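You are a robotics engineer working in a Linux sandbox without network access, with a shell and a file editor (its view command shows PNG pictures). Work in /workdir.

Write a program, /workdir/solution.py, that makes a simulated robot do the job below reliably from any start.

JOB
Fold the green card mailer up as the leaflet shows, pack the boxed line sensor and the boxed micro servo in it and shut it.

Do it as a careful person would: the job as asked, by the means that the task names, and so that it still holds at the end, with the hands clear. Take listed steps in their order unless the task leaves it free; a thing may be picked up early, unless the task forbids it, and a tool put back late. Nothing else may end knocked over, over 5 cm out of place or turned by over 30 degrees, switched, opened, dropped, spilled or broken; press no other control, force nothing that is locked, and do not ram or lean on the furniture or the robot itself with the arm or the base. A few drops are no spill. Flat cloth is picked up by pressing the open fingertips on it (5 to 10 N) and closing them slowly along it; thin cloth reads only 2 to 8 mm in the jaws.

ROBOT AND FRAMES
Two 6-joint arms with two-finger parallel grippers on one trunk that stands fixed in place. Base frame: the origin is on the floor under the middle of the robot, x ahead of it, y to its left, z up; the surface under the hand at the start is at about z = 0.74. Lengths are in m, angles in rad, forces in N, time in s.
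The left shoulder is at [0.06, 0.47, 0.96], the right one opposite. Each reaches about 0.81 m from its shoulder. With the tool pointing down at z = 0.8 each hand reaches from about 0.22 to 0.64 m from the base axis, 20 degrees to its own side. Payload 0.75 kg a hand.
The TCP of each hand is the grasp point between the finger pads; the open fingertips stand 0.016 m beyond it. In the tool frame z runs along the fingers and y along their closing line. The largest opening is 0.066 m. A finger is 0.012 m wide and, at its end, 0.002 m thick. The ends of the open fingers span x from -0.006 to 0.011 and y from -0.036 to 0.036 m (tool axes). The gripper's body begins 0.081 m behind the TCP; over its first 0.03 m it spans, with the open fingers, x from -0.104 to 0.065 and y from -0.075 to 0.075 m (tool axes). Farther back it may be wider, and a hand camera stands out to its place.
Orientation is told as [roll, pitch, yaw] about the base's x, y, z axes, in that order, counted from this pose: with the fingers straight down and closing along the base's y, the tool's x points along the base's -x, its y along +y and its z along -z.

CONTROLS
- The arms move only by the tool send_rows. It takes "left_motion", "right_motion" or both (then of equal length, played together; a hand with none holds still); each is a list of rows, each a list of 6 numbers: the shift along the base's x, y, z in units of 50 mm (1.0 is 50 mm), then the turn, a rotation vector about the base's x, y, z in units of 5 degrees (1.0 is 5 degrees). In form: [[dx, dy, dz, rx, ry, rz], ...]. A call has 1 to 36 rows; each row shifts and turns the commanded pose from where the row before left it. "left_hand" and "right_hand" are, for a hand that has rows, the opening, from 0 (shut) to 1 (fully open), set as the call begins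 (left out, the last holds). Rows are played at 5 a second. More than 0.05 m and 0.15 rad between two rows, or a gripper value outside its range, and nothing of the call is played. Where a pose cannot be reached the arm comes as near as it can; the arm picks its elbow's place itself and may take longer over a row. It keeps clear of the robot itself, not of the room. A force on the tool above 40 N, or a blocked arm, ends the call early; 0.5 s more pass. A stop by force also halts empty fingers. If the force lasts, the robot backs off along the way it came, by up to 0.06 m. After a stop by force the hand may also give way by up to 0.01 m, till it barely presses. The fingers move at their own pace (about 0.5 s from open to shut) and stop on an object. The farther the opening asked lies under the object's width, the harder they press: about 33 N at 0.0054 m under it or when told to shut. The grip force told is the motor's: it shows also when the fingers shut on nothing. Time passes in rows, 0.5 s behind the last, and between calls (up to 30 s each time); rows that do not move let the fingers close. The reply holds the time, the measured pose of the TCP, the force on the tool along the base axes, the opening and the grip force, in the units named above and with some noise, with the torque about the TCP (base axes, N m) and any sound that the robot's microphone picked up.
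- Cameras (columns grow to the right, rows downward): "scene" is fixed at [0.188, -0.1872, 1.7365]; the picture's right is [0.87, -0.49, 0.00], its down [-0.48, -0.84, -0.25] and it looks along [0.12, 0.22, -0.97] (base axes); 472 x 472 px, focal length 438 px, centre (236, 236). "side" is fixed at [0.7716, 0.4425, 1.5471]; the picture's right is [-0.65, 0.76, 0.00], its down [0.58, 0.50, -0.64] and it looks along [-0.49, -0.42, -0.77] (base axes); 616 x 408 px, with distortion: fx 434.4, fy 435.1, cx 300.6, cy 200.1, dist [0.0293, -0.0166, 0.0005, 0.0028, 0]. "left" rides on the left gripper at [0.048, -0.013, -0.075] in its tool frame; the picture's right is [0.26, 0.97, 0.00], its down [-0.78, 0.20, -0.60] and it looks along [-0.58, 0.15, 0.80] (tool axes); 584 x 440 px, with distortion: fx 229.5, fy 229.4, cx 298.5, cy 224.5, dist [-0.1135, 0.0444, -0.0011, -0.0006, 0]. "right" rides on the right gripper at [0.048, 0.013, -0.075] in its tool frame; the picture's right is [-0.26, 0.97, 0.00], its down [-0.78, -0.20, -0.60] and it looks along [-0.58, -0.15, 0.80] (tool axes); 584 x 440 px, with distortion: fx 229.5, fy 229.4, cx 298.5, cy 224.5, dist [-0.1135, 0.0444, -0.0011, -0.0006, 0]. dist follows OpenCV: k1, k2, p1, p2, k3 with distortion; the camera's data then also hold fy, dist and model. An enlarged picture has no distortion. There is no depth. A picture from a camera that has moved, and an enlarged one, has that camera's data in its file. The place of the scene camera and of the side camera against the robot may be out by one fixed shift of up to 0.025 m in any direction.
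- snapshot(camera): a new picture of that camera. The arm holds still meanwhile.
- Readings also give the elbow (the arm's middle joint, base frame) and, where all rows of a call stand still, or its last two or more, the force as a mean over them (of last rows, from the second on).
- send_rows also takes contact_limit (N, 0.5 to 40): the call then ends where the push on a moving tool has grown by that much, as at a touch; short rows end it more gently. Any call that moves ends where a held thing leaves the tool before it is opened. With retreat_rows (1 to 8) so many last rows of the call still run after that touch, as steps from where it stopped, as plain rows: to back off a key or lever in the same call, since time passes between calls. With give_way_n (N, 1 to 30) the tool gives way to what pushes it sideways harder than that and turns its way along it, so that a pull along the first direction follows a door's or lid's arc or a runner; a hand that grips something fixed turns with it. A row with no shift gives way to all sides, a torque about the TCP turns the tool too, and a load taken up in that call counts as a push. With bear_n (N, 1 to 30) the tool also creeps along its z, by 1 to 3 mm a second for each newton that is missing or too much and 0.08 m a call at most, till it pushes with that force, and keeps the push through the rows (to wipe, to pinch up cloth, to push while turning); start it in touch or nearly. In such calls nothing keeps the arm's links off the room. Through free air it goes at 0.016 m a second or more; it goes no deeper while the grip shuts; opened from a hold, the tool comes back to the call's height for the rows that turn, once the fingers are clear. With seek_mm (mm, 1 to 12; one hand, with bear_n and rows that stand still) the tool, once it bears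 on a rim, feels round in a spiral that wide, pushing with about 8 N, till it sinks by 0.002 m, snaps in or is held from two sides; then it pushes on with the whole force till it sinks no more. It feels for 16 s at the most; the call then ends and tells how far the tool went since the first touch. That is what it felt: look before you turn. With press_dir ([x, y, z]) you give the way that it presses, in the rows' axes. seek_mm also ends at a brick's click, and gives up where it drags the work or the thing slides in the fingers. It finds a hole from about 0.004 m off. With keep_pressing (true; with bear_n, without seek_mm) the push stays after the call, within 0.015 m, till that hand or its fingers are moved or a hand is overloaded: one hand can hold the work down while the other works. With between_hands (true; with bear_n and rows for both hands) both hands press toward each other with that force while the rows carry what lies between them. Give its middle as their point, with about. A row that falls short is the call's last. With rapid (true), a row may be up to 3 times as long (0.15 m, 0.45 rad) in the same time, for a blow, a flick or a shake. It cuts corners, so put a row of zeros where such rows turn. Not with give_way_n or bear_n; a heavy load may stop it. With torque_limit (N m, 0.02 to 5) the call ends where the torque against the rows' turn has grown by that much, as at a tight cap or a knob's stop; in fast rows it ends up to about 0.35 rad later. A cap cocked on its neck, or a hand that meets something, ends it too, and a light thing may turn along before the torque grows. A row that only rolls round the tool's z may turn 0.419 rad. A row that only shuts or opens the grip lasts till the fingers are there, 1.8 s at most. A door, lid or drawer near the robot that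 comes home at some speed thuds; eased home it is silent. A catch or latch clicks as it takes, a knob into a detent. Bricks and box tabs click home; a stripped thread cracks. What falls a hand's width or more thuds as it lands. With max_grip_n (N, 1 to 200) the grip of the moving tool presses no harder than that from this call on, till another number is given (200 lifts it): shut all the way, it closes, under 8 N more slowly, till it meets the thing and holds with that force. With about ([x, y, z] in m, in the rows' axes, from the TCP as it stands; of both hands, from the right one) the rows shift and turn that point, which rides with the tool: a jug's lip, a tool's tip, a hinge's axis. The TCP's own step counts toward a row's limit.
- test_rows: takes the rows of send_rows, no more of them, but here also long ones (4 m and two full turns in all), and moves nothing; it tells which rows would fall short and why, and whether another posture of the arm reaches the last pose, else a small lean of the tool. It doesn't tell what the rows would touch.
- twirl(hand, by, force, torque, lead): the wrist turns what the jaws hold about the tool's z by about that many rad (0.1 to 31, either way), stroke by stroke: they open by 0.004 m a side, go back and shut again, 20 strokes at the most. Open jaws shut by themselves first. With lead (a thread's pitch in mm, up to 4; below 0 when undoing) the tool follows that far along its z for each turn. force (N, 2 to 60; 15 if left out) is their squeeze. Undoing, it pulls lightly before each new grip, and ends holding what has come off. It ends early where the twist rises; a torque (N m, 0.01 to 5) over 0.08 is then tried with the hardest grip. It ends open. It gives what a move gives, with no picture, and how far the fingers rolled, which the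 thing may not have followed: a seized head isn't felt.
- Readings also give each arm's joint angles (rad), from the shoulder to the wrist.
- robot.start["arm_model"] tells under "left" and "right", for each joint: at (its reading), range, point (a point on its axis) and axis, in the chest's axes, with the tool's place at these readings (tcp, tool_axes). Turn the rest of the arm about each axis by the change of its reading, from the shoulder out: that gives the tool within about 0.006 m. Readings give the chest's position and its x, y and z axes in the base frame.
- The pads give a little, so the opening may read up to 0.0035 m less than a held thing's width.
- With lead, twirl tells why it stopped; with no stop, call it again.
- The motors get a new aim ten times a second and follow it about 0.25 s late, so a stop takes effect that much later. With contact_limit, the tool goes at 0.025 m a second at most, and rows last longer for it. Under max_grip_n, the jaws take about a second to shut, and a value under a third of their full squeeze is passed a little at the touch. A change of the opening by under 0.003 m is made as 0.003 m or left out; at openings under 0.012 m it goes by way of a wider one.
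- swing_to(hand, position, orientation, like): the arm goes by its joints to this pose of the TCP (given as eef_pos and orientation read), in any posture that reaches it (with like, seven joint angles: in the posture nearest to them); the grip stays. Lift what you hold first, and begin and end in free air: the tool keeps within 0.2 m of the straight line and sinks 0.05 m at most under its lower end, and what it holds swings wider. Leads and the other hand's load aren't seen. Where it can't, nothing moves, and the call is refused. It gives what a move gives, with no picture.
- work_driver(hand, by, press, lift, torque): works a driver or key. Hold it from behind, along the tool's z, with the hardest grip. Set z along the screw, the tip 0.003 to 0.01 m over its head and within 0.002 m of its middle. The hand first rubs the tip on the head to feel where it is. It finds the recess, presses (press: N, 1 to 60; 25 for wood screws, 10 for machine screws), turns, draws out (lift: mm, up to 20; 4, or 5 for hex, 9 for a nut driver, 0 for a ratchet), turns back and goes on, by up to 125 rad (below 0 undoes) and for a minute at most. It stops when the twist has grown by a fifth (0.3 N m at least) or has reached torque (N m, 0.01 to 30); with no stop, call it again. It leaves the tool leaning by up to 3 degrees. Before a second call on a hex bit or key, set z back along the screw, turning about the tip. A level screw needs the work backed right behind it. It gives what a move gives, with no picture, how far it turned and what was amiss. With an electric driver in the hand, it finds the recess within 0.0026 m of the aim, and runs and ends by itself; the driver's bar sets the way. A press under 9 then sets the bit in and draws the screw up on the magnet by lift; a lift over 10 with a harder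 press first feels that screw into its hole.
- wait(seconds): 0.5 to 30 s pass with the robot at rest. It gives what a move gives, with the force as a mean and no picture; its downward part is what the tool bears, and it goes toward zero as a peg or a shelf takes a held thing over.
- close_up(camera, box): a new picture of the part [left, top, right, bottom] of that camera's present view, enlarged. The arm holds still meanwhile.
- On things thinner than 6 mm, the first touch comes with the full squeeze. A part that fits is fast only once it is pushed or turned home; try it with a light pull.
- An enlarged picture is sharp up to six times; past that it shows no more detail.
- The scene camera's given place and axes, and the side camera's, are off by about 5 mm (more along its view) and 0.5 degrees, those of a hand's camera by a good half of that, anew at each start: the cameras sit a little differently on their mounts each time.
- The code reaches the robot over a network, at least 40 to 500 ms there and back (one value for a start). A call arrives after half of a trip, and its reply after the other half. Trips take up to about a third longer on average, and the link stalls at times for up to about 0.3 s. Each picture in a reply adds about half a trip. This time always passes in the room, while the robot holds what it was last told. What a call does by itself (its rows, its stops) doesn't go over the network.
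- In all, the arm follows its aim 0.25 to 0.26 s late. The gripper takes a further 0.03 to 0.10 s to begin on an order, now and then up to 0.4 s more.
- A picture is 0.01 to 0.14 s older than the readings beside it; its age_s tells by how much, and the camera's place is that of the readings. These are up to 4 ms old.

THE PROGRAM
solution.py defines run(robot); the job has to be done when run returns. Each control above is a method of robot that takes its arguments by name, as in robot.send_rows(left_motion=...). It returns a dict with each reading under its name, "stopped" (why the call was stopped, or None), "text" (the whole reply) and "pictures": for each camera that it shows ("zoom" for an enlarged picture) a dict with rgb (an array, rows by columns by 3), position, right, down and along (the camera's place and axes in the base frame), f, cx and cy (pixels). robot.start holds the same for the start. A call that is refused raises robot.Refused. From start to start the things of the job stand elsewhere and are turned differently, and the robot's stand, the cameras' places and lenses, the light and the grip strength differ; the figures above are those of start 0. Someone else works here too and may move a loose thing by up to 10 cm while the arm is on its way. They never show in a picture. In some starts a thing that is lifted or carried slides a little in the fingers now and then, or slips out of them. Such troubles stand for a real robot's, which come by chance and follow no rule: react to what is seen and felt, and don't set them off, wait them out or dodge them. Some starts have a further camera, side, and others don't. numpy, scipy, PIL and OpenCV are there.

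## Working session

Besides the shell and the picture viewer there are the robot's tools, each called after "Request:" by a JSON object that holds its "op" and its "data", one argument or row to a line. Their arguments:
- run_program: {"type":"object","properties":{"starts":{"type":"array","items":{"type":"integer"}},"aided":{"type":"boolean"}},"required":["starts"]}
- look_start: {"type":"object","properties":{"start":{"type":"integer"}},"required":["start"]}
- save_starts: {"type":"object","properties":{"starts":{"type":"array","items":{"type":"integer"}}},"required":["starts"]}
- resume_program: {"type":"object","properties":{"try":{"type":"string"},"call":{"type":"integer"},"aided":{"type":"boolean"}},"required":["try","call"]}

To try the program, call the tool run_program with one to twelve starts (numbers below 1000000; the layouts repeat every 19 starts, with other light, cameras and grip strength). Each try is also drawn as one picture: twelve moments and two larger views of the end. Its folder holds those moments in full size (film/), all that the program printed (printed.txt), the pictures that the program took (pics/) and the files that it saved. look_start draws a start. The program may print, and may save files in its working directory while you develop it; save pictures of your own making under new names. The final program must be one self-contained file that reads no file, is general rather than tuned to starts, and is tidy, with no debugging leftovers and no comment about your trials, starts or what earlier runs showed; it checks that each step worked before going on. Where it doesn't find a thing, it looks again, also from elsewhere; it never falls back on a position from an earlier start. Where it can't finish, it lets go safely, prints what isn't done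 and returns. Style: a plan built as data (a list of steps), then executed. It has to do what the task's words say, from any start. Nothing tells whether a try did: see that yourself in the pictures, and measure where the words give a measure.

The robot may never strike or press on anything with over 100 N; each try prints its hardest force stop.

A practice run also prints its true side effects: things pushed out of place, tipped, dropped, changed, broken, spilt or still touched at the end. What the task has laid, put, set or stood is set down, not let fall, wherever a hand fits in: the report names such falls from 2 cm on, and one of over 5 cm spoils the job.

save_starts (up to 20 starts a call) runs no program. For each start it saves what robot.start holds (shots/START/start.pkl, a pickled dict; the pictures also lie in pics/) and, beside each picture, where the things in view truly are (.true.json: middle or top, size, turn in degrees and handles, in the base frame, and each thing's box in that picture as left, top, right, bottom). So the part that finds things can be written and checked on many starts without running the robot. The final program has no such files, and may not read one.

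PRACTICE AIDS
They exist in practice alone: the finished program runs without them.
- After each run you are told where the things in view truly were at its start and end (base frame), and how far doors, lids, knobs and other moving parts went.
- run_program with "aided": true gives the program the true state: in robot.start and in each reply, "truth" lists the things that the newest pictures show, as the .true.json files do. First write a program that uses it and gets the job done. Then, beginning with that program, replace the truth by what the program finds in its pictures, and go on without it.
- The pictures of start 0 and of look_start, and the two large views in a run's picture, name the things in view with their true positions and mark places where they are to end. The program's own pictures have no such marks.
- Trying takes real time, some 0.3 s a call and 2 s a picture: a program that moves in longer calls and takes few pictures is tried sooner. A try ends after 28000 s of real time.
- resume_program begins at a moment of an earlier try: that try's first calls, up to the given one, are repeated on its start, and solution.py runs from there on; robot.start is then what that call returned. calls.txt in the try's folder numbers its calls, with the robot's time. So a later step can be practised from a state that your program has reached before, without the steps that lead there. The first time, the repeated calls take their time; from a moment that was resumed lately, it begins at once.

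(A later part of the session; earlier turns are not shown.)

```bash
cd /workdir/f; cat a_base.py b_model.py
```

```text
"""Fold the card mailer, pack the two boxed parts in it and shut it.

PLAN, at the end of this file, lists the steps. Before each step the cameras measure where the mailer lies and how
far each of its creases is bent; the first step whose result is not there yet is then carried out.

Lengths are in mm, forces in N, joint angles in rad and all other angles in degrees. The work frame is the robot's
base frame with z counted from the bench top. The mailer's frame has its origin under the middle of the base panel,
u pointing from the front wall to the lid and v to the left.
"""
import re
from collections import Counter, namedtuple
from functools import partial

import cv2
import numpy as np
from scipy.spatial.transform import Rotation

BENCH = np.array([0, 0, 740.0])
U, V, Z = np.eye(3)
HANDS = ('left', 'right')
SIGN = {'left': 1, 'right': -1}
OTHER = {'left': 'right', 'right': 'left'}


class Setback(Exception):
    """A step did not go as planned; the hands withdraw and the mailer is looked at again."""


class GiveUp(Exception):
    """The job cannot be finished."""


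# ---------------------------------------------------------------------------------------------------- geometry

def rot(vector):
    """The matrix of a rotation vector (rad)."""
    return cv2.Rodrigues(np.asarray(vector, float))[0]


def rotvec(matrix):
    return Rotation.from_matrix(matrix).as_rotvec()


def turn(axis, degrees):
    return rot(axis * np.radians(degrees))


def cos_sin(degrees):
    return np.cos(np.radians(degrees)), np.sin(np.radians(degrees))


def unit(vector):
    return np.asarray(vector, float) / np.linalg.norm(vector)


def leaning(du, dv, roll):
    """The axes of a hand that stands du and dv degrees towards +u and +v of its fingertips, closing at roll from u."""
    return frame(-np.array([*np.tan(np.radians([du, dv])), 1]), (*cos_sin(roll), 0))


def frame(z, y):
    """The tool's axes with the fingers along z, closing as nearly as possible along y."""
    z = unit(z)
    y = unit(y - z * np.dot(y, z))
    return np.column_stack([np.cross(y, z), y, z])


def least_squares(residuals, spread, tolerances):
    """Robust Gauss-Newton fit of unknowns that lie about zero with the given spread; one round for each tolerance."""
    x = np.zeros(len(spread))
    for tolerance in tolerances:
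        r = residuals(x)
        slope = np.column_stack([(residuals(x + step) - r) / step.sum() for step in np.diag(spread * 4e-3)])
        weighted = slope.T / (1 + (r / tolerance) ** 2)
        information = weighted @ slope + np.diag(spread ** -2.0)
        x = x - np.linalg.solve(information, weighted @ r + x / spread ** 2)
    return x, np.linalg.inv(information)


def climb(score, x, steps, halvings):
    """Pattern search for the highest score."""
    x, steps, best = np.array(x, float), np.array(steps, float), score(x)
    for _ in range(halvings + 1):
        for _ in range(12):
            before = best
            for step in np.vstack([np.diag(steps), -np.diag(steps)]):
                value = score(x + step)
                if value > best:
                    x, best = x + step, value
            if best == before:
                break
        steps /= 2
    return x


# ---------------------------------------------------------------------------------------------------- the arms

SHOULDER = {hand: np.array([60, 470 * SIGN[hand], 220.0]) for hand in HANDS}
UPPER_ARM, FOREARM, WRIST_TO_TCP = np.array([59.55, 0, 300]), 300.0, 199.7
TOOL_ON_WRIST = np.array([[0, 0, 1.0], [0, 1, 0], [-1, 0, 0]])
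TCP_TO_TIP = np.array([3.6, 0, 15.6])
FULL_GAP = 66.6


def linkage(hand, q):
    """The point between the fingertips, the tool's axes, the elbow and the wrist at these joint angles."""
    mirror = -SIGN[hand]
    upper = rot(Z * mirror * q[0]) @ rot(V * q[1])
    fore = upper @ rot(V * (q[2] - np.pi / 2))
    axes = fore @ rot(U * mirror * q[3]) @ rot(V * q[4]) @ rot(U * mirror * q[5]) @ TOOL_ON_WRIST
    elbow = SHOULDER[hand] + upper @ UPPER_ARM
    wrist = elbow + FOREARM * fore[:, 0]
    return wrist + axes @ (WRIST_TO_TCP * Z + TCP_TO_TIP), axes, elbow, wrist


def tip_pose(hand, q):
    return linkage(hand, q)[:2]


def joints_for(hand, tip, axes):
    """The joint angles that put the fingertips there, elbow up; None if that is out of reach."""
    wrist = tip - axes @ (WRIST_TO_TCP * Z + TCP_TO_TIP) - SHOULDER[hand]
    upper, span, out = np.linalg.norm(UPPER_ARM), np.linalg.norm(wrist), np.hypot(*wrist[:2])
    if span > upper + FOREARM:
        return None
    heading = np.arctan2(wrist[1], wrist[0])
    rise = np.arctan2(wrist[2], out) + np.arccos((upper ** 2 + span ** 2 - FOREARM ** 2) / (2 * upper * span))
    dip = np.arctan2(upper * np.sin(rise) - wrist[2], out - upper * np.cos(rise))
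    shoulder = np.pi / 2 - rise - np.arctan2(UPPER_ARM[0], UPPER_ARM[2])
    m = (rot(Z * heading) @ rot(V * dip)).T @ axes @ TOOL_ON_WRIST.T
    mirror = -SIGN[hand]
    return np.array([mirror * heading, shoulder, dip - shoulder + np.pi / 2, mirror * np.arctan2(m[1, 0], -m[2, 0]),
                     np.arccos(np.clip(m[0, 0], -1, 1)), mirror * np.arctan2(m[0, 1], m[0, 2])])


def tip_slopes(hand, q):
    """How far the fingertips move per rad of each joint."""
    tip = tip_pose(hand, q)[0]
    return np.column_stack([(tip_pose(hand, q + step)[0] - tip) / 1e-5 for step in np.eye(6) * 1e-5])


# ---------------------------------------------------------------------------------------------------- the mailer

HALF_CARD = 1.5
Panel = namedtuple('Panel', 'parent hinge axis outline')


def blank():
    """The panels of the flat blank, each after the panel it hangs on."""
    def whole(half):
        return half + [(u, -v) for u, v in reversed(half)]

    notch = [(-113.4 + 11 * c, 11.2 * s) for c, s in map(cos_sin, (15, 45, 70, 90))]
    ear = [(57.6, 89.9), (57.6, 135.8), (61.8, 140.3), (95.5, 140.2), (109.8, 115), (111.2, 89.9)]
    wing = [(116.5, 81.85), (117.7, 90.7), (121.6, 99.2), (128, 107.6), (137, 116.3), (149, 125.1), (160.8, 132.3),
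            (193.5, 132.3), (212.2, 81.85)]
    tuck = [(217.4, 77.7), (249, 77.7), (257.2, 76), (264.8, 70.9), (269.2, 64.1), (270.9, 55.8)]
    panels = {'base': (None, 0 * U, U, whole([(-54, 93.3), (54.1, 93.3)])),
              'front': ('base', -54 * U, V, whole(notch + [(-113.4, 91.2), (-54, 91.2)])),
              'back': ('base', 54.1 * U, -V, whole([(54.1, 91.2), (114.3, 91.2)])),
              'lid': ('back', 113 * U, -V, whole([(113, 83.3), (218.8, 83.3)])),
              'tuck': ('lid', 217.4 * U, -V, whole(tuck))}
    for side, sign in SIGN.items():
        for name, parent, hinge, outline in (
                ('outer', 'base', 93.3, [(-55.6, 93.3), (-55.6, 153.8), (55.6, 153.8), (55.6, 93.3)]),
                ('top', f'{side} outer', 152.3, [(-51.5, 152.3), (-51.5, 159.2), (51.5, 159.2), (51.5, 152.3)]),
                ('inner', f'{side} top', 159.15, [(-51.4, 159.2), (-48.4, 216.9), (48.4, 216.9), (51.4, 159.2)]),
                ('front ear', 'front', 89.9, [(-u, v) for u, v in ear]),
                ('back ear', 'back', 89.9, ear),
                ('wing', 'lid', 81.85, wing)):
            panels[f'{side} {name}'] = (parent, sign * hinge * V, sign * U, [(u, sign * v) for u, v in outline])
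    return {name: Panel(parent, hinge, axis, np.array([(u, v, 0.0) for u, v in outline]))
            for name, (parent, hinge, axis, outline) in panels.items()}


PANELS = blank()
NAMES = list(PANELS)
CREASES = NAMES[1:]
CORNERS = np.vstack([panel.outline for panel in PANELS.values()])
CORNER_OWNER = np.repeat(np.arange(len(NAMES)), [len(panel.outline) for panel in PANELS.values()])
CORNER_SPLITS = np.flatnonzero(np.diff(CORNER_OWNER)) + 1
CHART_ORIGIN, CHART_SCALE = np.array([-130, -230]), 2


def chart():
    """A raster of the flat blank that tells which panel lies where (-1: none)."""
    owner = np.full((920, 840), -1, np.int16)
    for index, panel in enumerate(PANELS.values()):
        cv2.fillPoly(owner, [np.int32(np.round((panel.outline[:, :2] - CHART_ORIGIN) * CHART_SCALE))], index)
    return owner


CHART = chart()


def panel_at(points):
    cell = np.round((points[..., :2] - CHART_ORIGIN) * CHART_SCALE).clip(0, np.array(CHART.shape[::-1]) - 1).astype(int)
    return CHART[cell[..., 1], cell[..., 0]]


def rim(pitch=4.0):
    """Points along the panels' outlines: owner, place, direction, outward normal, and whether it is a cut edge."""
    rows = []
    for index, panel in enumerate(PANELS.values()):
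        for a, b in zip(panel.outline, np.roll(panel.outline, -1, 0)):
            along = unit(b - a)
            out = np.cross(along, Z) * np.sign(cv2.contourArea(np.float32(panel.outline[:, :2]), True))
            count = max(1, int((np.linalg.norm(b - a) - 2) / pitch))
            for point in a + np.outer((np.arange(count) + 0.5) / count, b - a):
                at_tab = abs(point[1]) > 216 and 15 < abs(point[0]) < 41
                if not at_tab:
                    rows.append((index, point, along, out, panel_at(point + out) < 0))
    return namedtuple('Rim', 'owner point along out cut')(*map(np.array, zip(*rows)))


RIM = rim()


def hanging_on(name):
    """The indices of a panel and of all that move with it."""
    family = [name]
    for other, panel in PANELS.items():
        if panel.parent in family:
            family.append(other)
    return [NAMES.index(member) for member in family]


def fold_up(fold):
    """Rotation and shift of every panel in the mailer's frame, for the given crease angles."""
    placed = {'base': (np.eye(3), HALF_CARD * Z)}
    for name in CREASES:
        parent, hinge, axis, _ = PANELS[name]
        (axes, shift), bend = placed[parent], turn(axis, fold.get(name, 0))
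        placed[name] = (axes @ bend, shift + axes @ (hinge - bend @ hinge))
    return tuple(map(np.array, zip(*placed.values())))


def carried(placed, owner, points):
    """Where points of the flat blank get to with their panels."""
    return np.einsum('nij,nj->ni', placed[0][owner], points) + placed[1][owner]


def on_panel(name, fold, point, axes=np.eye(3)):
    turned, shift = (part[NAMES.index(name)] for part in fold_up(fold))
    return turned @ point + shift, turned @ axes


def card_on_rays(placed, eye, points):
    """For each panel and each ray from the eye through a point: how far before the point it is hit (nan: missed)."""
    axes, shift = placed
    start = np.einsum('kij,ki->kj', axes, eye - shift)[:, None]
    ray = (points - eye) @ axes
    share = -start[..., 2] / np.where(np.abs(ray[..., 2]) < 1e-6, 1e-6, ray[..., 2])
    hit = (share > 0) & (panel_at(start + share[..., None] * ray) == np.arange(len(NAMES))[:, None])
    return np.where(hit, (1 - share) * np.linalg.norm(points - eye, axis=1), np.nan)
```

```bash
cd /workdir/f; cat d_motion.py e_job.py
```

```text
# ---------------------------------------------------------------------------------------------------- moving

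Waypoint = namedtuple('Waypoint', 'tip axes push', defaults=[(0, 0, 0)])


class Arm:
    """One soft arm: turns true fingertip poses and pushes into the rows that bring them about."""
    STIFFNESS = np.array([43, 265, 227, 78, 37, 10.4]) * 1000
    TRAILING = np.array([5, 11.5, 5, 1, 0, 6]) / 1000
    DROOP = 7

    def __init__(self, hand, reply):
        self.hand = hand
        self.errors = np.zeros(12)  # of the six joint readings, then of the camera's mount (shift, turn)
        self.bias = np.zeros(6)
        self.read(reply)
        self.restart()

    def read(self, reply):
        self.joints = np.delete(reply[f'{self.hand}_joint angles'], 2)
        self.tcp = np.array(reply[f'{self.hand}_eef_pos']) * 1000 - BENCH
        self.axes = Rotation.from_euler('xyz', reply[f'{self.hand}_orientation']).as_matrix() @ np.diag([-1, 1, -1])
        self.gap = reply[f'{self.hand}_grip_width'] * 1000

    def restart(self):
        """After a stop the robot's commanded pose is the measured one."""
        self.sent, self.aim = (self.tcp, self.axes), np.r_[self.joints, 0, 0, 0]
        self.travel = np.zeros(6)

    def pose(self):
        tip, axes = tip_pose(self.hand, self.joints + self.errors[:6])
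        return tip + self.tcp + self.axes @ TCP_TO_TIP - tip_pose(self.hand, self.joints)[0], axes

    def target(self):
        """The true joint angles aimed at, and the push."""
        return self.aim + np.r_[self.errors[:6], 0, 0, 0]

    def trim(self):
        """Learn from how far the hand has come to rest off its aim."""
        (tip, axes), (aim, aim_axes) = self.pose(), tip_pose(self.hand, self.target())
        self.bias += np.r_[0.7 * (tip - aim).clip(-8, 8), 0.4 * rotvec(axes @ aim_axes.T)]

    def sag(self, q):
        tip, axes, elbow, wrist = linkage(self.hand, q)
        outward = unit((wrist - SHOULDER[self.hand]) * (1, 1, 0))
        forearm = (0.7 * (wrist - elbow) + 0.9 * (tip - axes @ (13.6, 0, 135.6) - elbow)) @ outward
        upper = forearm + 2.6 * (elbow - SHOULDER[self.hand]) @ outward
        return np.array([0, 2.0 * upper, 1.3 * forearm, 0, 0, 0]) * 9.81e-6

    def row(self, target):
        """The next row for send_rows, allowing for joint friction, sag and the give under the push."""
        q, push = target[:6] - self.errors[:6], target[6:]
        self.travel = (self.travel + (q - self.aim[:6]) / 0.003).clip(-1, 1)
        self.aim = np.r_[q, push]
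        lead = self.TRAILING * self.travel - self.sag(q) + push @ tip_slopes(self.hand, target[:6]) / self.STIFFNESS
        tip, axes = tip_pose(self.hand, q + lead)
        axes = rot(-self.bias[3:]) @ axes
        shift = tip - self.bias[:3] - self.DROOP * Z - axes @ TCP_TO_TIP - self.sent[0]
        twist = rotvec(axes @ self.sent[1].T)
        share = 1 / max(1, np.linalg.norm(shift) / 49, np.linalg.norm(twist) / 0.148)
        self.sent = (self.sent[0] + share * shift, rot(share * twist) @ self.sent[1])
        return [*(share * shift / 50), *(np.degrees(share * twist) / 5)]

    def course(self, waypoints, by_joints, pieces=8):
        """Closely spaced targets through the waypoints, in straight lines or in the joints."""
        def joints(tip, axes):
            q = joints_for(self.hand, tip, axes)
            if q is None:
                raise Setback(f'the {self.hand} hand cannot reach that far')
            return q

        targets = [self.target()]
        for tip, axes, push in waypoints:
            first, last = targets[-1], np.r_[joints(tip, axes), push]
            start, start_axes = tip_pose(self.hand, first)
            for share in np.arange(1, pieces + 1) / pieces:
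                targets.append(first + share * (last - first))
                if not by_joints:
                    targets[-1][:6] = joints(start + share * (tip - start),
                                             rot(share * rotvec(axes @ start_axes.T)) @ start_axes)
        return np.array(targets)

    def durations(self, targets, speed):
        poses = [tip_pose(self.hand, target) for target in targets]
        return [max(np.linalg.norm(b[0] - a[0]) / speed, np.linalg.norm(rotvec(b[1] @ a[1].T)) / min(0.6, speed / 83),
                    change[:6].max() / min(1.0, speed / 50), change[6:].max() / 15, 1e-6)
                for a, b, change in zip(poses, poses[1:], np.abs(np.diff(targets, axis=0)))]

    def camera(self, nominal, joints, errors):
        """Where the hand's camera truly is, given where the robot takes it to be."""
        (told, told_axes), (tip, axes) = tip_pose(self.hand, joints), tip_pose(self.hand, joints + errors[:6])
        return nominal._replace(eye=tip + axes @ ((nominal.eye - told) @ told_axes + errors[6:9]),
                                axes=axes @ rot(errors[9:]) @ told_axes.T @ nominal.axes)


class Rig:
    """Both arms and the cameras."""
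    ROW_TIME, ROWS_PER_CALL = 0.2, 36

    def __init__(self, robot):
        self.robot = robot
        self.arms = {hand: Arm(hand, robot.start) for hand in HANDS}
        self.scene = Camera.of(robot.start['pictures']['scene'])
        self.shapes = {name: picture['rgb'].shape[1::-1] for name, picture in robot.start['pictures'].items()}
        self.lenses = {name: Camera.of(picture) for name, picture in robot.start['pictures'].items()}
        self.mounts = {hand: ((self.lenses[hand].eye - arm.tcp) @ arm.axes, arm.axes.T @ self.lenses[hand].axes)
                       for hand, arm in self.arms.items()}
        self.clicks = 0

    def note(self, reply):
        for arm in self.arms.values():
            arm.read(reply)
        self.clicks += sum(line.count('click') for line in reply['text'].splitlines() if 'heard' in line)
        return reply

    def wait(self, seconds):
        self.note(self.robot.wait(seconds=seconds))

    def move(self, paths, speed, gaps=None, rest=0, by_joints=False, trim=False, carrying=False, **options):
        """Take the hands through their waypoints together at this speed (mm/s), then stand still for some rows."""
        count = max(map(len, paths.values()))
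        courses = {hand: self.arms[hand].course([Waypoint(*w) for w in path + path[-1:] * (count - len(path))], by_joints)
                   for hand, path in paths.items()}
        clock = np.r_[0, np.cumsum(np.max([self.arms[hand].durations(courses[hand], speed) for hand in paths], 0))]
        ticks = np.r_[np.linspace(0, clock[-1], int(np.ceil(clock[-1] / self.ROW_TIME)) + 1)[1:], [clock[-1]] * rest]
        targets = {hand: np.column_stack([np.interp(ticks, clock, column) for column in course.T])
                   for hand, course in courses.items()}
        options.update({f'{hand}_hand': min(1.0, gap / FULL_GAP) for hand, gap in (gaps or {}).items()})
        self.play(targets, len(ticks), carrying, options)
        if trim:
            for hand in paths:
                self.arms[hand].trim()

    def play(self, targets, count, carrying, options):
        """Send the rows. Card that slides off a finger stops a call too; that move is taken up again."""
        done = resumed = 0
        while done < count:
            rows = {f'{hand}_motion': [self.arms[hand].row(target) for target in course[done:done + self.ROWS_PER_CALL]]
                    for hand, course in targets.items()}
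            reply = self.note(self.robot.send_rows(**rows, **options))
            stopped = reply['stopped']
            if stopped and 'held thing' in stopped and not carrying and resumed < 6:
                resumed += 1
                done = min(done + int(re.search(r'row (\d+)', stopped)[1]) - 1, count - 1)
                for hand, arm in self.arms.items():
                    arm.sent = (arm.tcp, arm.axes)
                    targets.setdefault(hand, np.tile(arm.target(), (count, 1)))
            elif stopped or 'out of reach' in reply['text']:
                for hand in HANDS if stopped else targets:
                    self.arms[hand].restart()
                raise Setback(stopped or 'a pose was out of reach')
            else:
                done += self.ROWS_PER_CALL

    def shoot(self, name, points=None):
        """A picture without distortion, narrowed down to the points if there are any."""
        size = np.array(self.shapes[name], float)
        low, high = 0 * size, size
        if points is not None:
            camera = self.scene
            if name in HANDS:
                (tip, axes), (place, mount_axes) = self.arms[name].pose(), self.mounts[name]
                camera = self.lenses[name]._replace(eye=tip + axes @ (place - TCP_TO_TIP), axes=axes @ mount_axes)
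            pixels = camera.project(points).clip(0, size)
            half = size / 2 * np.clip((np.ptp(pixels, axis=0) / size).max(), 1 / 5, 1)
            middle = ((pixels.min(0) + pixels.max(0)) / 2).clip(half, size - half)
            low, high = middle - half, middle + half
        box = [int(round(side)) for side in (*low, *high)]
        return self.robot.close_up(camera=name, box=box)['pictures']['zoom']

    def look(self, name, points=None):
        picture = self.shoot(name, points)
        camera = Camera.of(picture)
        if name in HANDS:
            arm = self.arms[name]
            return View(arm.camera(camera, arm.joints, arm.errors), picture['rgb'])
        return View(camera._replace(eye=self.scene.eye, axes=self.scene.axes), picture['rgb'])


def mirrored(waypoint, hand):
    """A waypoint written for the left hand, as it is for the given one."""
    tip, axes, push = Waypoint(*waypoint)
    mirror = np.diag([1.0, SIGN[hand], 1.0])
    return Waypoint(mirror @ tip, mirror @ axes @ mirror, mirror @ push)


def both(*waypoints):
    return {hand: [mirrored(waypoint, hand) for waypoint in waypoints] for hand in HANDS}


# ---------------------------------------------------------------------------------------------------- the job's state

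FLAT = dict.fromkeys(CREASES, 0.0)
WIDE_OPEN = dict.fromkeys(HANDS, FULL_GAP)
LOOKOUT = ((335, 310, 210), leaning(0, 0, 0))
OTHER_LOOKOUT = ((290, 270, 260), leaning(8, -6, 25))
PART_LOOKOUTS = [((290, 300, 190), leaning(14, 0, 90)), ((330, 150, 240), leaning(12, -8, 110)),
                 ((390, 390, 200), leaning(16, 0, 70))]
SIGHTING_POSES = [((380, 190, 130), leaning(0, 12, 30)), ((420, 130, 90), leaning(-25, 20, 75)),
                  ((480, 130, 70), leaning(0, 14, 90)), ((450, 190, 60), leaning(-15, 48, 30)),
                  ((350, 110, 60), leaning(0, 35, 0)), ((390, 110, 60), leaning(-14, 17, 270)),
                  ((390, 210, 70), leaning(-4, 12, 280)), LOOKOUT]
ARM_SPREAD = np.array([0.03, 0.015, 0.015, 0.06, 0.04, 0.08] + [3] * 3 + [0.005] * 3)
Sight = namedtuple('Sight', 'hand joints nominal camera pivot weight')


class Job:
    """What is known about the mailer and the parts, and the means of finding it out."""

    def __init__(self, robot):
        self.rig = Rig(robot)
        self.pose, self.fold = None, dict(FLAT)
        self.views = []
        self.parts = {}
        self.packed = set()
        self.clicks = Counter()
        self.tries = Counter()

    def to_lookout(self, lookout=LOOKOUT):
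        self.rig.move(both(lookout), 220, WIDE_OPEN, rest=1, by_joints=True)

    def to_work_frame(self, points):
        return np.asarray(points, float) @ turn(Z, self.pose[2]).T + (*self.pose[:2], 0)

    def to_mailer_frame(self, pose):
        return np.r_[(turn(Z, -self.pose[2]) @ (*(pose - self.pose)[:2], 0))[:2], pose[2] - self.pose[2]]

    def find_blank(self):
        """The flat blank in the scene camera, with the hands first in one place and then in another."""
        for lookout in (LOOKOUT, OTHER_LOOKOUT, LOOKOUT):
            self.to_lookout(lookout)
            tracker = Tracker([self.rig.look('scene')], (0, 0, 0), FLAT)
            tracker.search()
            self.pose = tracker.pose
            view = self.rig.look('scene', self.surroundings(40))
            sight = sight_blank(view, self.pose, np.array([25, 25, 20, 0.01, 0.01, 0.1]))
            if sight:
                return sight[0]
        raise GiveUp('the flat mailer is nowhere to be seen')

    def calibrate(self):
        """Find the errors of both arms and of all cameras from pictures of the flat blank."""
        for _ in range(3):
            before = self.find_blank()
            guess, sights = self.pose, []
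            for waypoint in SIGHTING_POSES:
                self.rig.move(both(waypoint), 220, rest=1, by_joints=True)
                sights += filter(None, map(self.sight_with, HANDS))
                self.adjust(sights, guess)
            view = self.rig.look('scene', self.surroundings(40))
            after = sight_blank(view, guess, np.array([25, 25, 20, 0.01, 0.01, 0.1]))
            enough = min(Counter(sight.hand for sight in sights)[hand] for hand in HANDS) >= 5
            if enough and after and np.abs(after[0].across(CORNERS) - before.across(CORNERS)).max() < 3:
                scene = after[0].from_mailer((0, 0, -self.pose[2]))
                self.rig.scene = self.rig.scene._replace(eye=scene.eye + (*self.pose[:2], 0), axes=scene.axes)
                return
        raise GiveUp('the arms could not be measured against the mailer')

    def sight_with(self, hand):
        arm, picture = self.rig.arms[hand], self.rig.shoot(hand)
        nominal = Camera.of(picture)
        tracker = Tracker([View(arm.camera(nominal, arm.joints, arm.errors), picture['rgb'])], self.pose, FLAT)
        tracker.slide(8)
        sight = sight_blank(tracker.views[0], tracker.pose, np.array([20, 20, 20, 0.08, 0.08, 0.08]))
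        if sight:
            covariance = 2 * sight[2] + np.diag([0.25] * 3 + [0.0015] * 3) ** 2
            return Sight(hand, arm.joints, nominal, *sight[:2], np.linalg.inv(np.linalg.cholesky(covariance)))

    def adjust(self, sights, guess):
        """The blank's pose and the arms' errors that best explain the sights."""
        def misfit(x):
            rows = [np.zeros(1)]
            for hand, joints, nominal, seen, pivot, weight in sights:
                errors = x[3:15] if hand == 'left' else x[15:]
                camera = self.rig.arms[hand].camera(nominal, joints, errors).from_mailer(guess + x[:3])
                twist = camera.axes @ seen.axes.T
                rows.append(weight @ np.r_[camera.eye - pivot - twist @ (seen.eye - pivot), rotvec(twist)])
            return np.concatenate(rows)

        x = least_squares(misfit, np.r_[25, 25, 3, ARM_SPREAD, ARM_SPREAD], (1e4, 1e4, 10, 4, 3))[0]
        self.pose, self.rig.arms['left'].errors, self.rig.arms['right'].errors = guess + x[:3], x[3:15], x[15:]

    def surroundings(self, margin, *folds):
        corners = np.vstack([np.vstack(outlines(fold)) for fold in (self.fold, *folds)])
        return self.to_work_frame(np.vstack([corners + margin * way for way in (U, -U, V, -V)]))

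    def survey(self, expected=None):
        """Measure the mailer with the hands clear of it; expected holds the creases that were just worked on."""
        expected = expected or {}
        guess = {**self.fold, **expected}
        for lookout, narrow in ((LOOKOUT, True), (LOOKOUT, False), (OTHER_LOOKOUT, False)):
            self.to_lookout(lookout)
            points = self.surroundings(30, guess) if narrow else None
            self.views = [self.rig.look(name, points) for name in ('scene', *HANDS)]
            fits = []
            for fold in (guess, self.fold):
                tracker = Tracker(self.views, self.pose, fold)
                if not narrow:
                    tracker.search()
                fits.append((tracker.fit(expected), tracker))
                if fits[-1][0] > 0.85:
                    break
            quality, tracker = max(fits, key=lambda fit: fit[0])
            if quality > 0.65:
                self.pose, self.fold = tracker.pose, tracker.fold
                return
        raise GiveUp('the mailer cannot be made out in the pictures')

    def glance(self):
        """With the hands about to touch it: make sure that the mailer still lies where it did."""
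        tracker = Tracker([self.rig.look('scene', self.surroundings(20))], self.pose, self.fold)
        hits, misses = (count.sum() for count in tracker.tally())
        if misses > hits + 10:
            raise Setback('the mailer has been moved')

    def locate(self, part):
        """Find a part on the bench, looking from one place after another."""
        likely = 'left' if self.parts.get(part, (0, part.berth))[1] > 0 else 'right'
        for waypoint in PART_LOOKOUTS:
            for hand in (likely, OTHER[likely]):
                self.rig.move({hand: [mirrored(waypoint, hand)], OTHER[hand]: [mirrored(LOOKOUT, OTHER[hand])]}, 220,
                              WIDE_OPEN, rest=1, by_joints=True)
                for camera in (hand, 'scene'):
                    pose = find_part(self.rig.look(camera), part, (430, 260 * SIGN[hand]), 260, cell=2.5)
                    if pose is not None:
                        self.parts[part] = pose
                        return pose
        raise GiveUp(f'the {part.name} is nowhere to be seen')

    def check_contents(self):
        """While the finished tray stands open, note which parts lie in it."""
        if not all(side_rolled(self.fold, side) for side in HANDS) or self.fold['lid'] > 30:
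            return
        for part in (SERVO, SENSOR):
            self.packed.discard(part)
            for view in self.views:
                pose = find_part(view, part, self.pose, 75)
                if pose is not None and (np.abs(self.to_mailer_frame(pose)[:2]) < (35, 68)).all():
                    self.parts[part] = pose
                    self.packed.add(part)
                    break

    def lane(self):
        """The v of the strip of floor between the two packed parts."""
        return np.mean([self.to_mailer_frame(self.parts[part])[1] - np.sign(part.berth) * part.size[1] / 2
                        for part in self.packed])

    def withdraw(self):
        """Let go, and draw each hand back along its fingers and out to its side."""
        paths, gaps = {}, {}
        for hand, arm in self.rig.arms.items():
            tip, axes = arm.pose()
            aside = np.array([tip[0], max(SIGN[hand] * tip[1], 200) * SIGN[hand], max(tip[2], 170)])
            paths[hand] = [(tip, axes)] * 2
            if abs(tip[1]) < 280 or tip[2] < 120:
                paths[hand] = [(tip - 80 * axes[:, 2], axes), (aside, axes)]
            gaps[hand] = max(arm.gap + 12, 30) if arm.gap > 1 else 8
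        self.rig.move({hand: [self.rig.arms[hand].pose()] for hand in HANDS}, 60, gaps, rest=3)
        self.rig.move(paths, 100)


class Site:
    """The mailer's frame for a manoeuvre. These are written with the left hand at work on the mailer's left side
    and the right hand holding; for the right hand the site mirrors them."""

    def __init__(self, job, hand, attempt):
        self.job, self.rig, self.hand, self.attempt = job, job.rig, hand, attempt
        self.arm = job.rig.arms[hand]

    def bend(self, crease):
        return self.job.fold[crease if crease in PANELS else f'{self.hand} {crease}']

    def place(self, waypoint):
        tip, axes, push = mirrored(waypoint, self.hand)
        heading = turn(Z, self.job.pose[2])
        return Waypoint(self.job.to_work_frame(tip), heading @ axes, heading @ push)

    def move(self, speed, work=(), hold=(), gap=None, hold_gap=None, **options):
        roles = ((self.hand, work, gap), (OTHER[self.hand], hold, hold_gap))
        self.rig.move({hand: [self.place(waypoint) for waypoint in path] for hand, path, _ in roles if path}, speed,
                      {hand: width for hand, _, width in roles if width is not None}, **options)

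    def approach(self, work=(), hold=(), gap=None, hold_gap=None):
        """Swing in from the lookout and check on the mailer once more."""
        self.move(200, work, hold, gap, hold_gap, by_joints=True)
        self.job.glance()

    def make_up(self, waypoint):
        """If the working hand has fallen short of a waypoint, aim that much beyond it."""
        aim = self.place(waypoint)
        short = aim.tip - self.arm.pose()[0]
        if np.linalg.norm(short) > 1.5:
            self.rig.move({self.hand: [aim._replace(tip=aim.tip + short.clip(-12, 12))]}, 30, rest=1)
```

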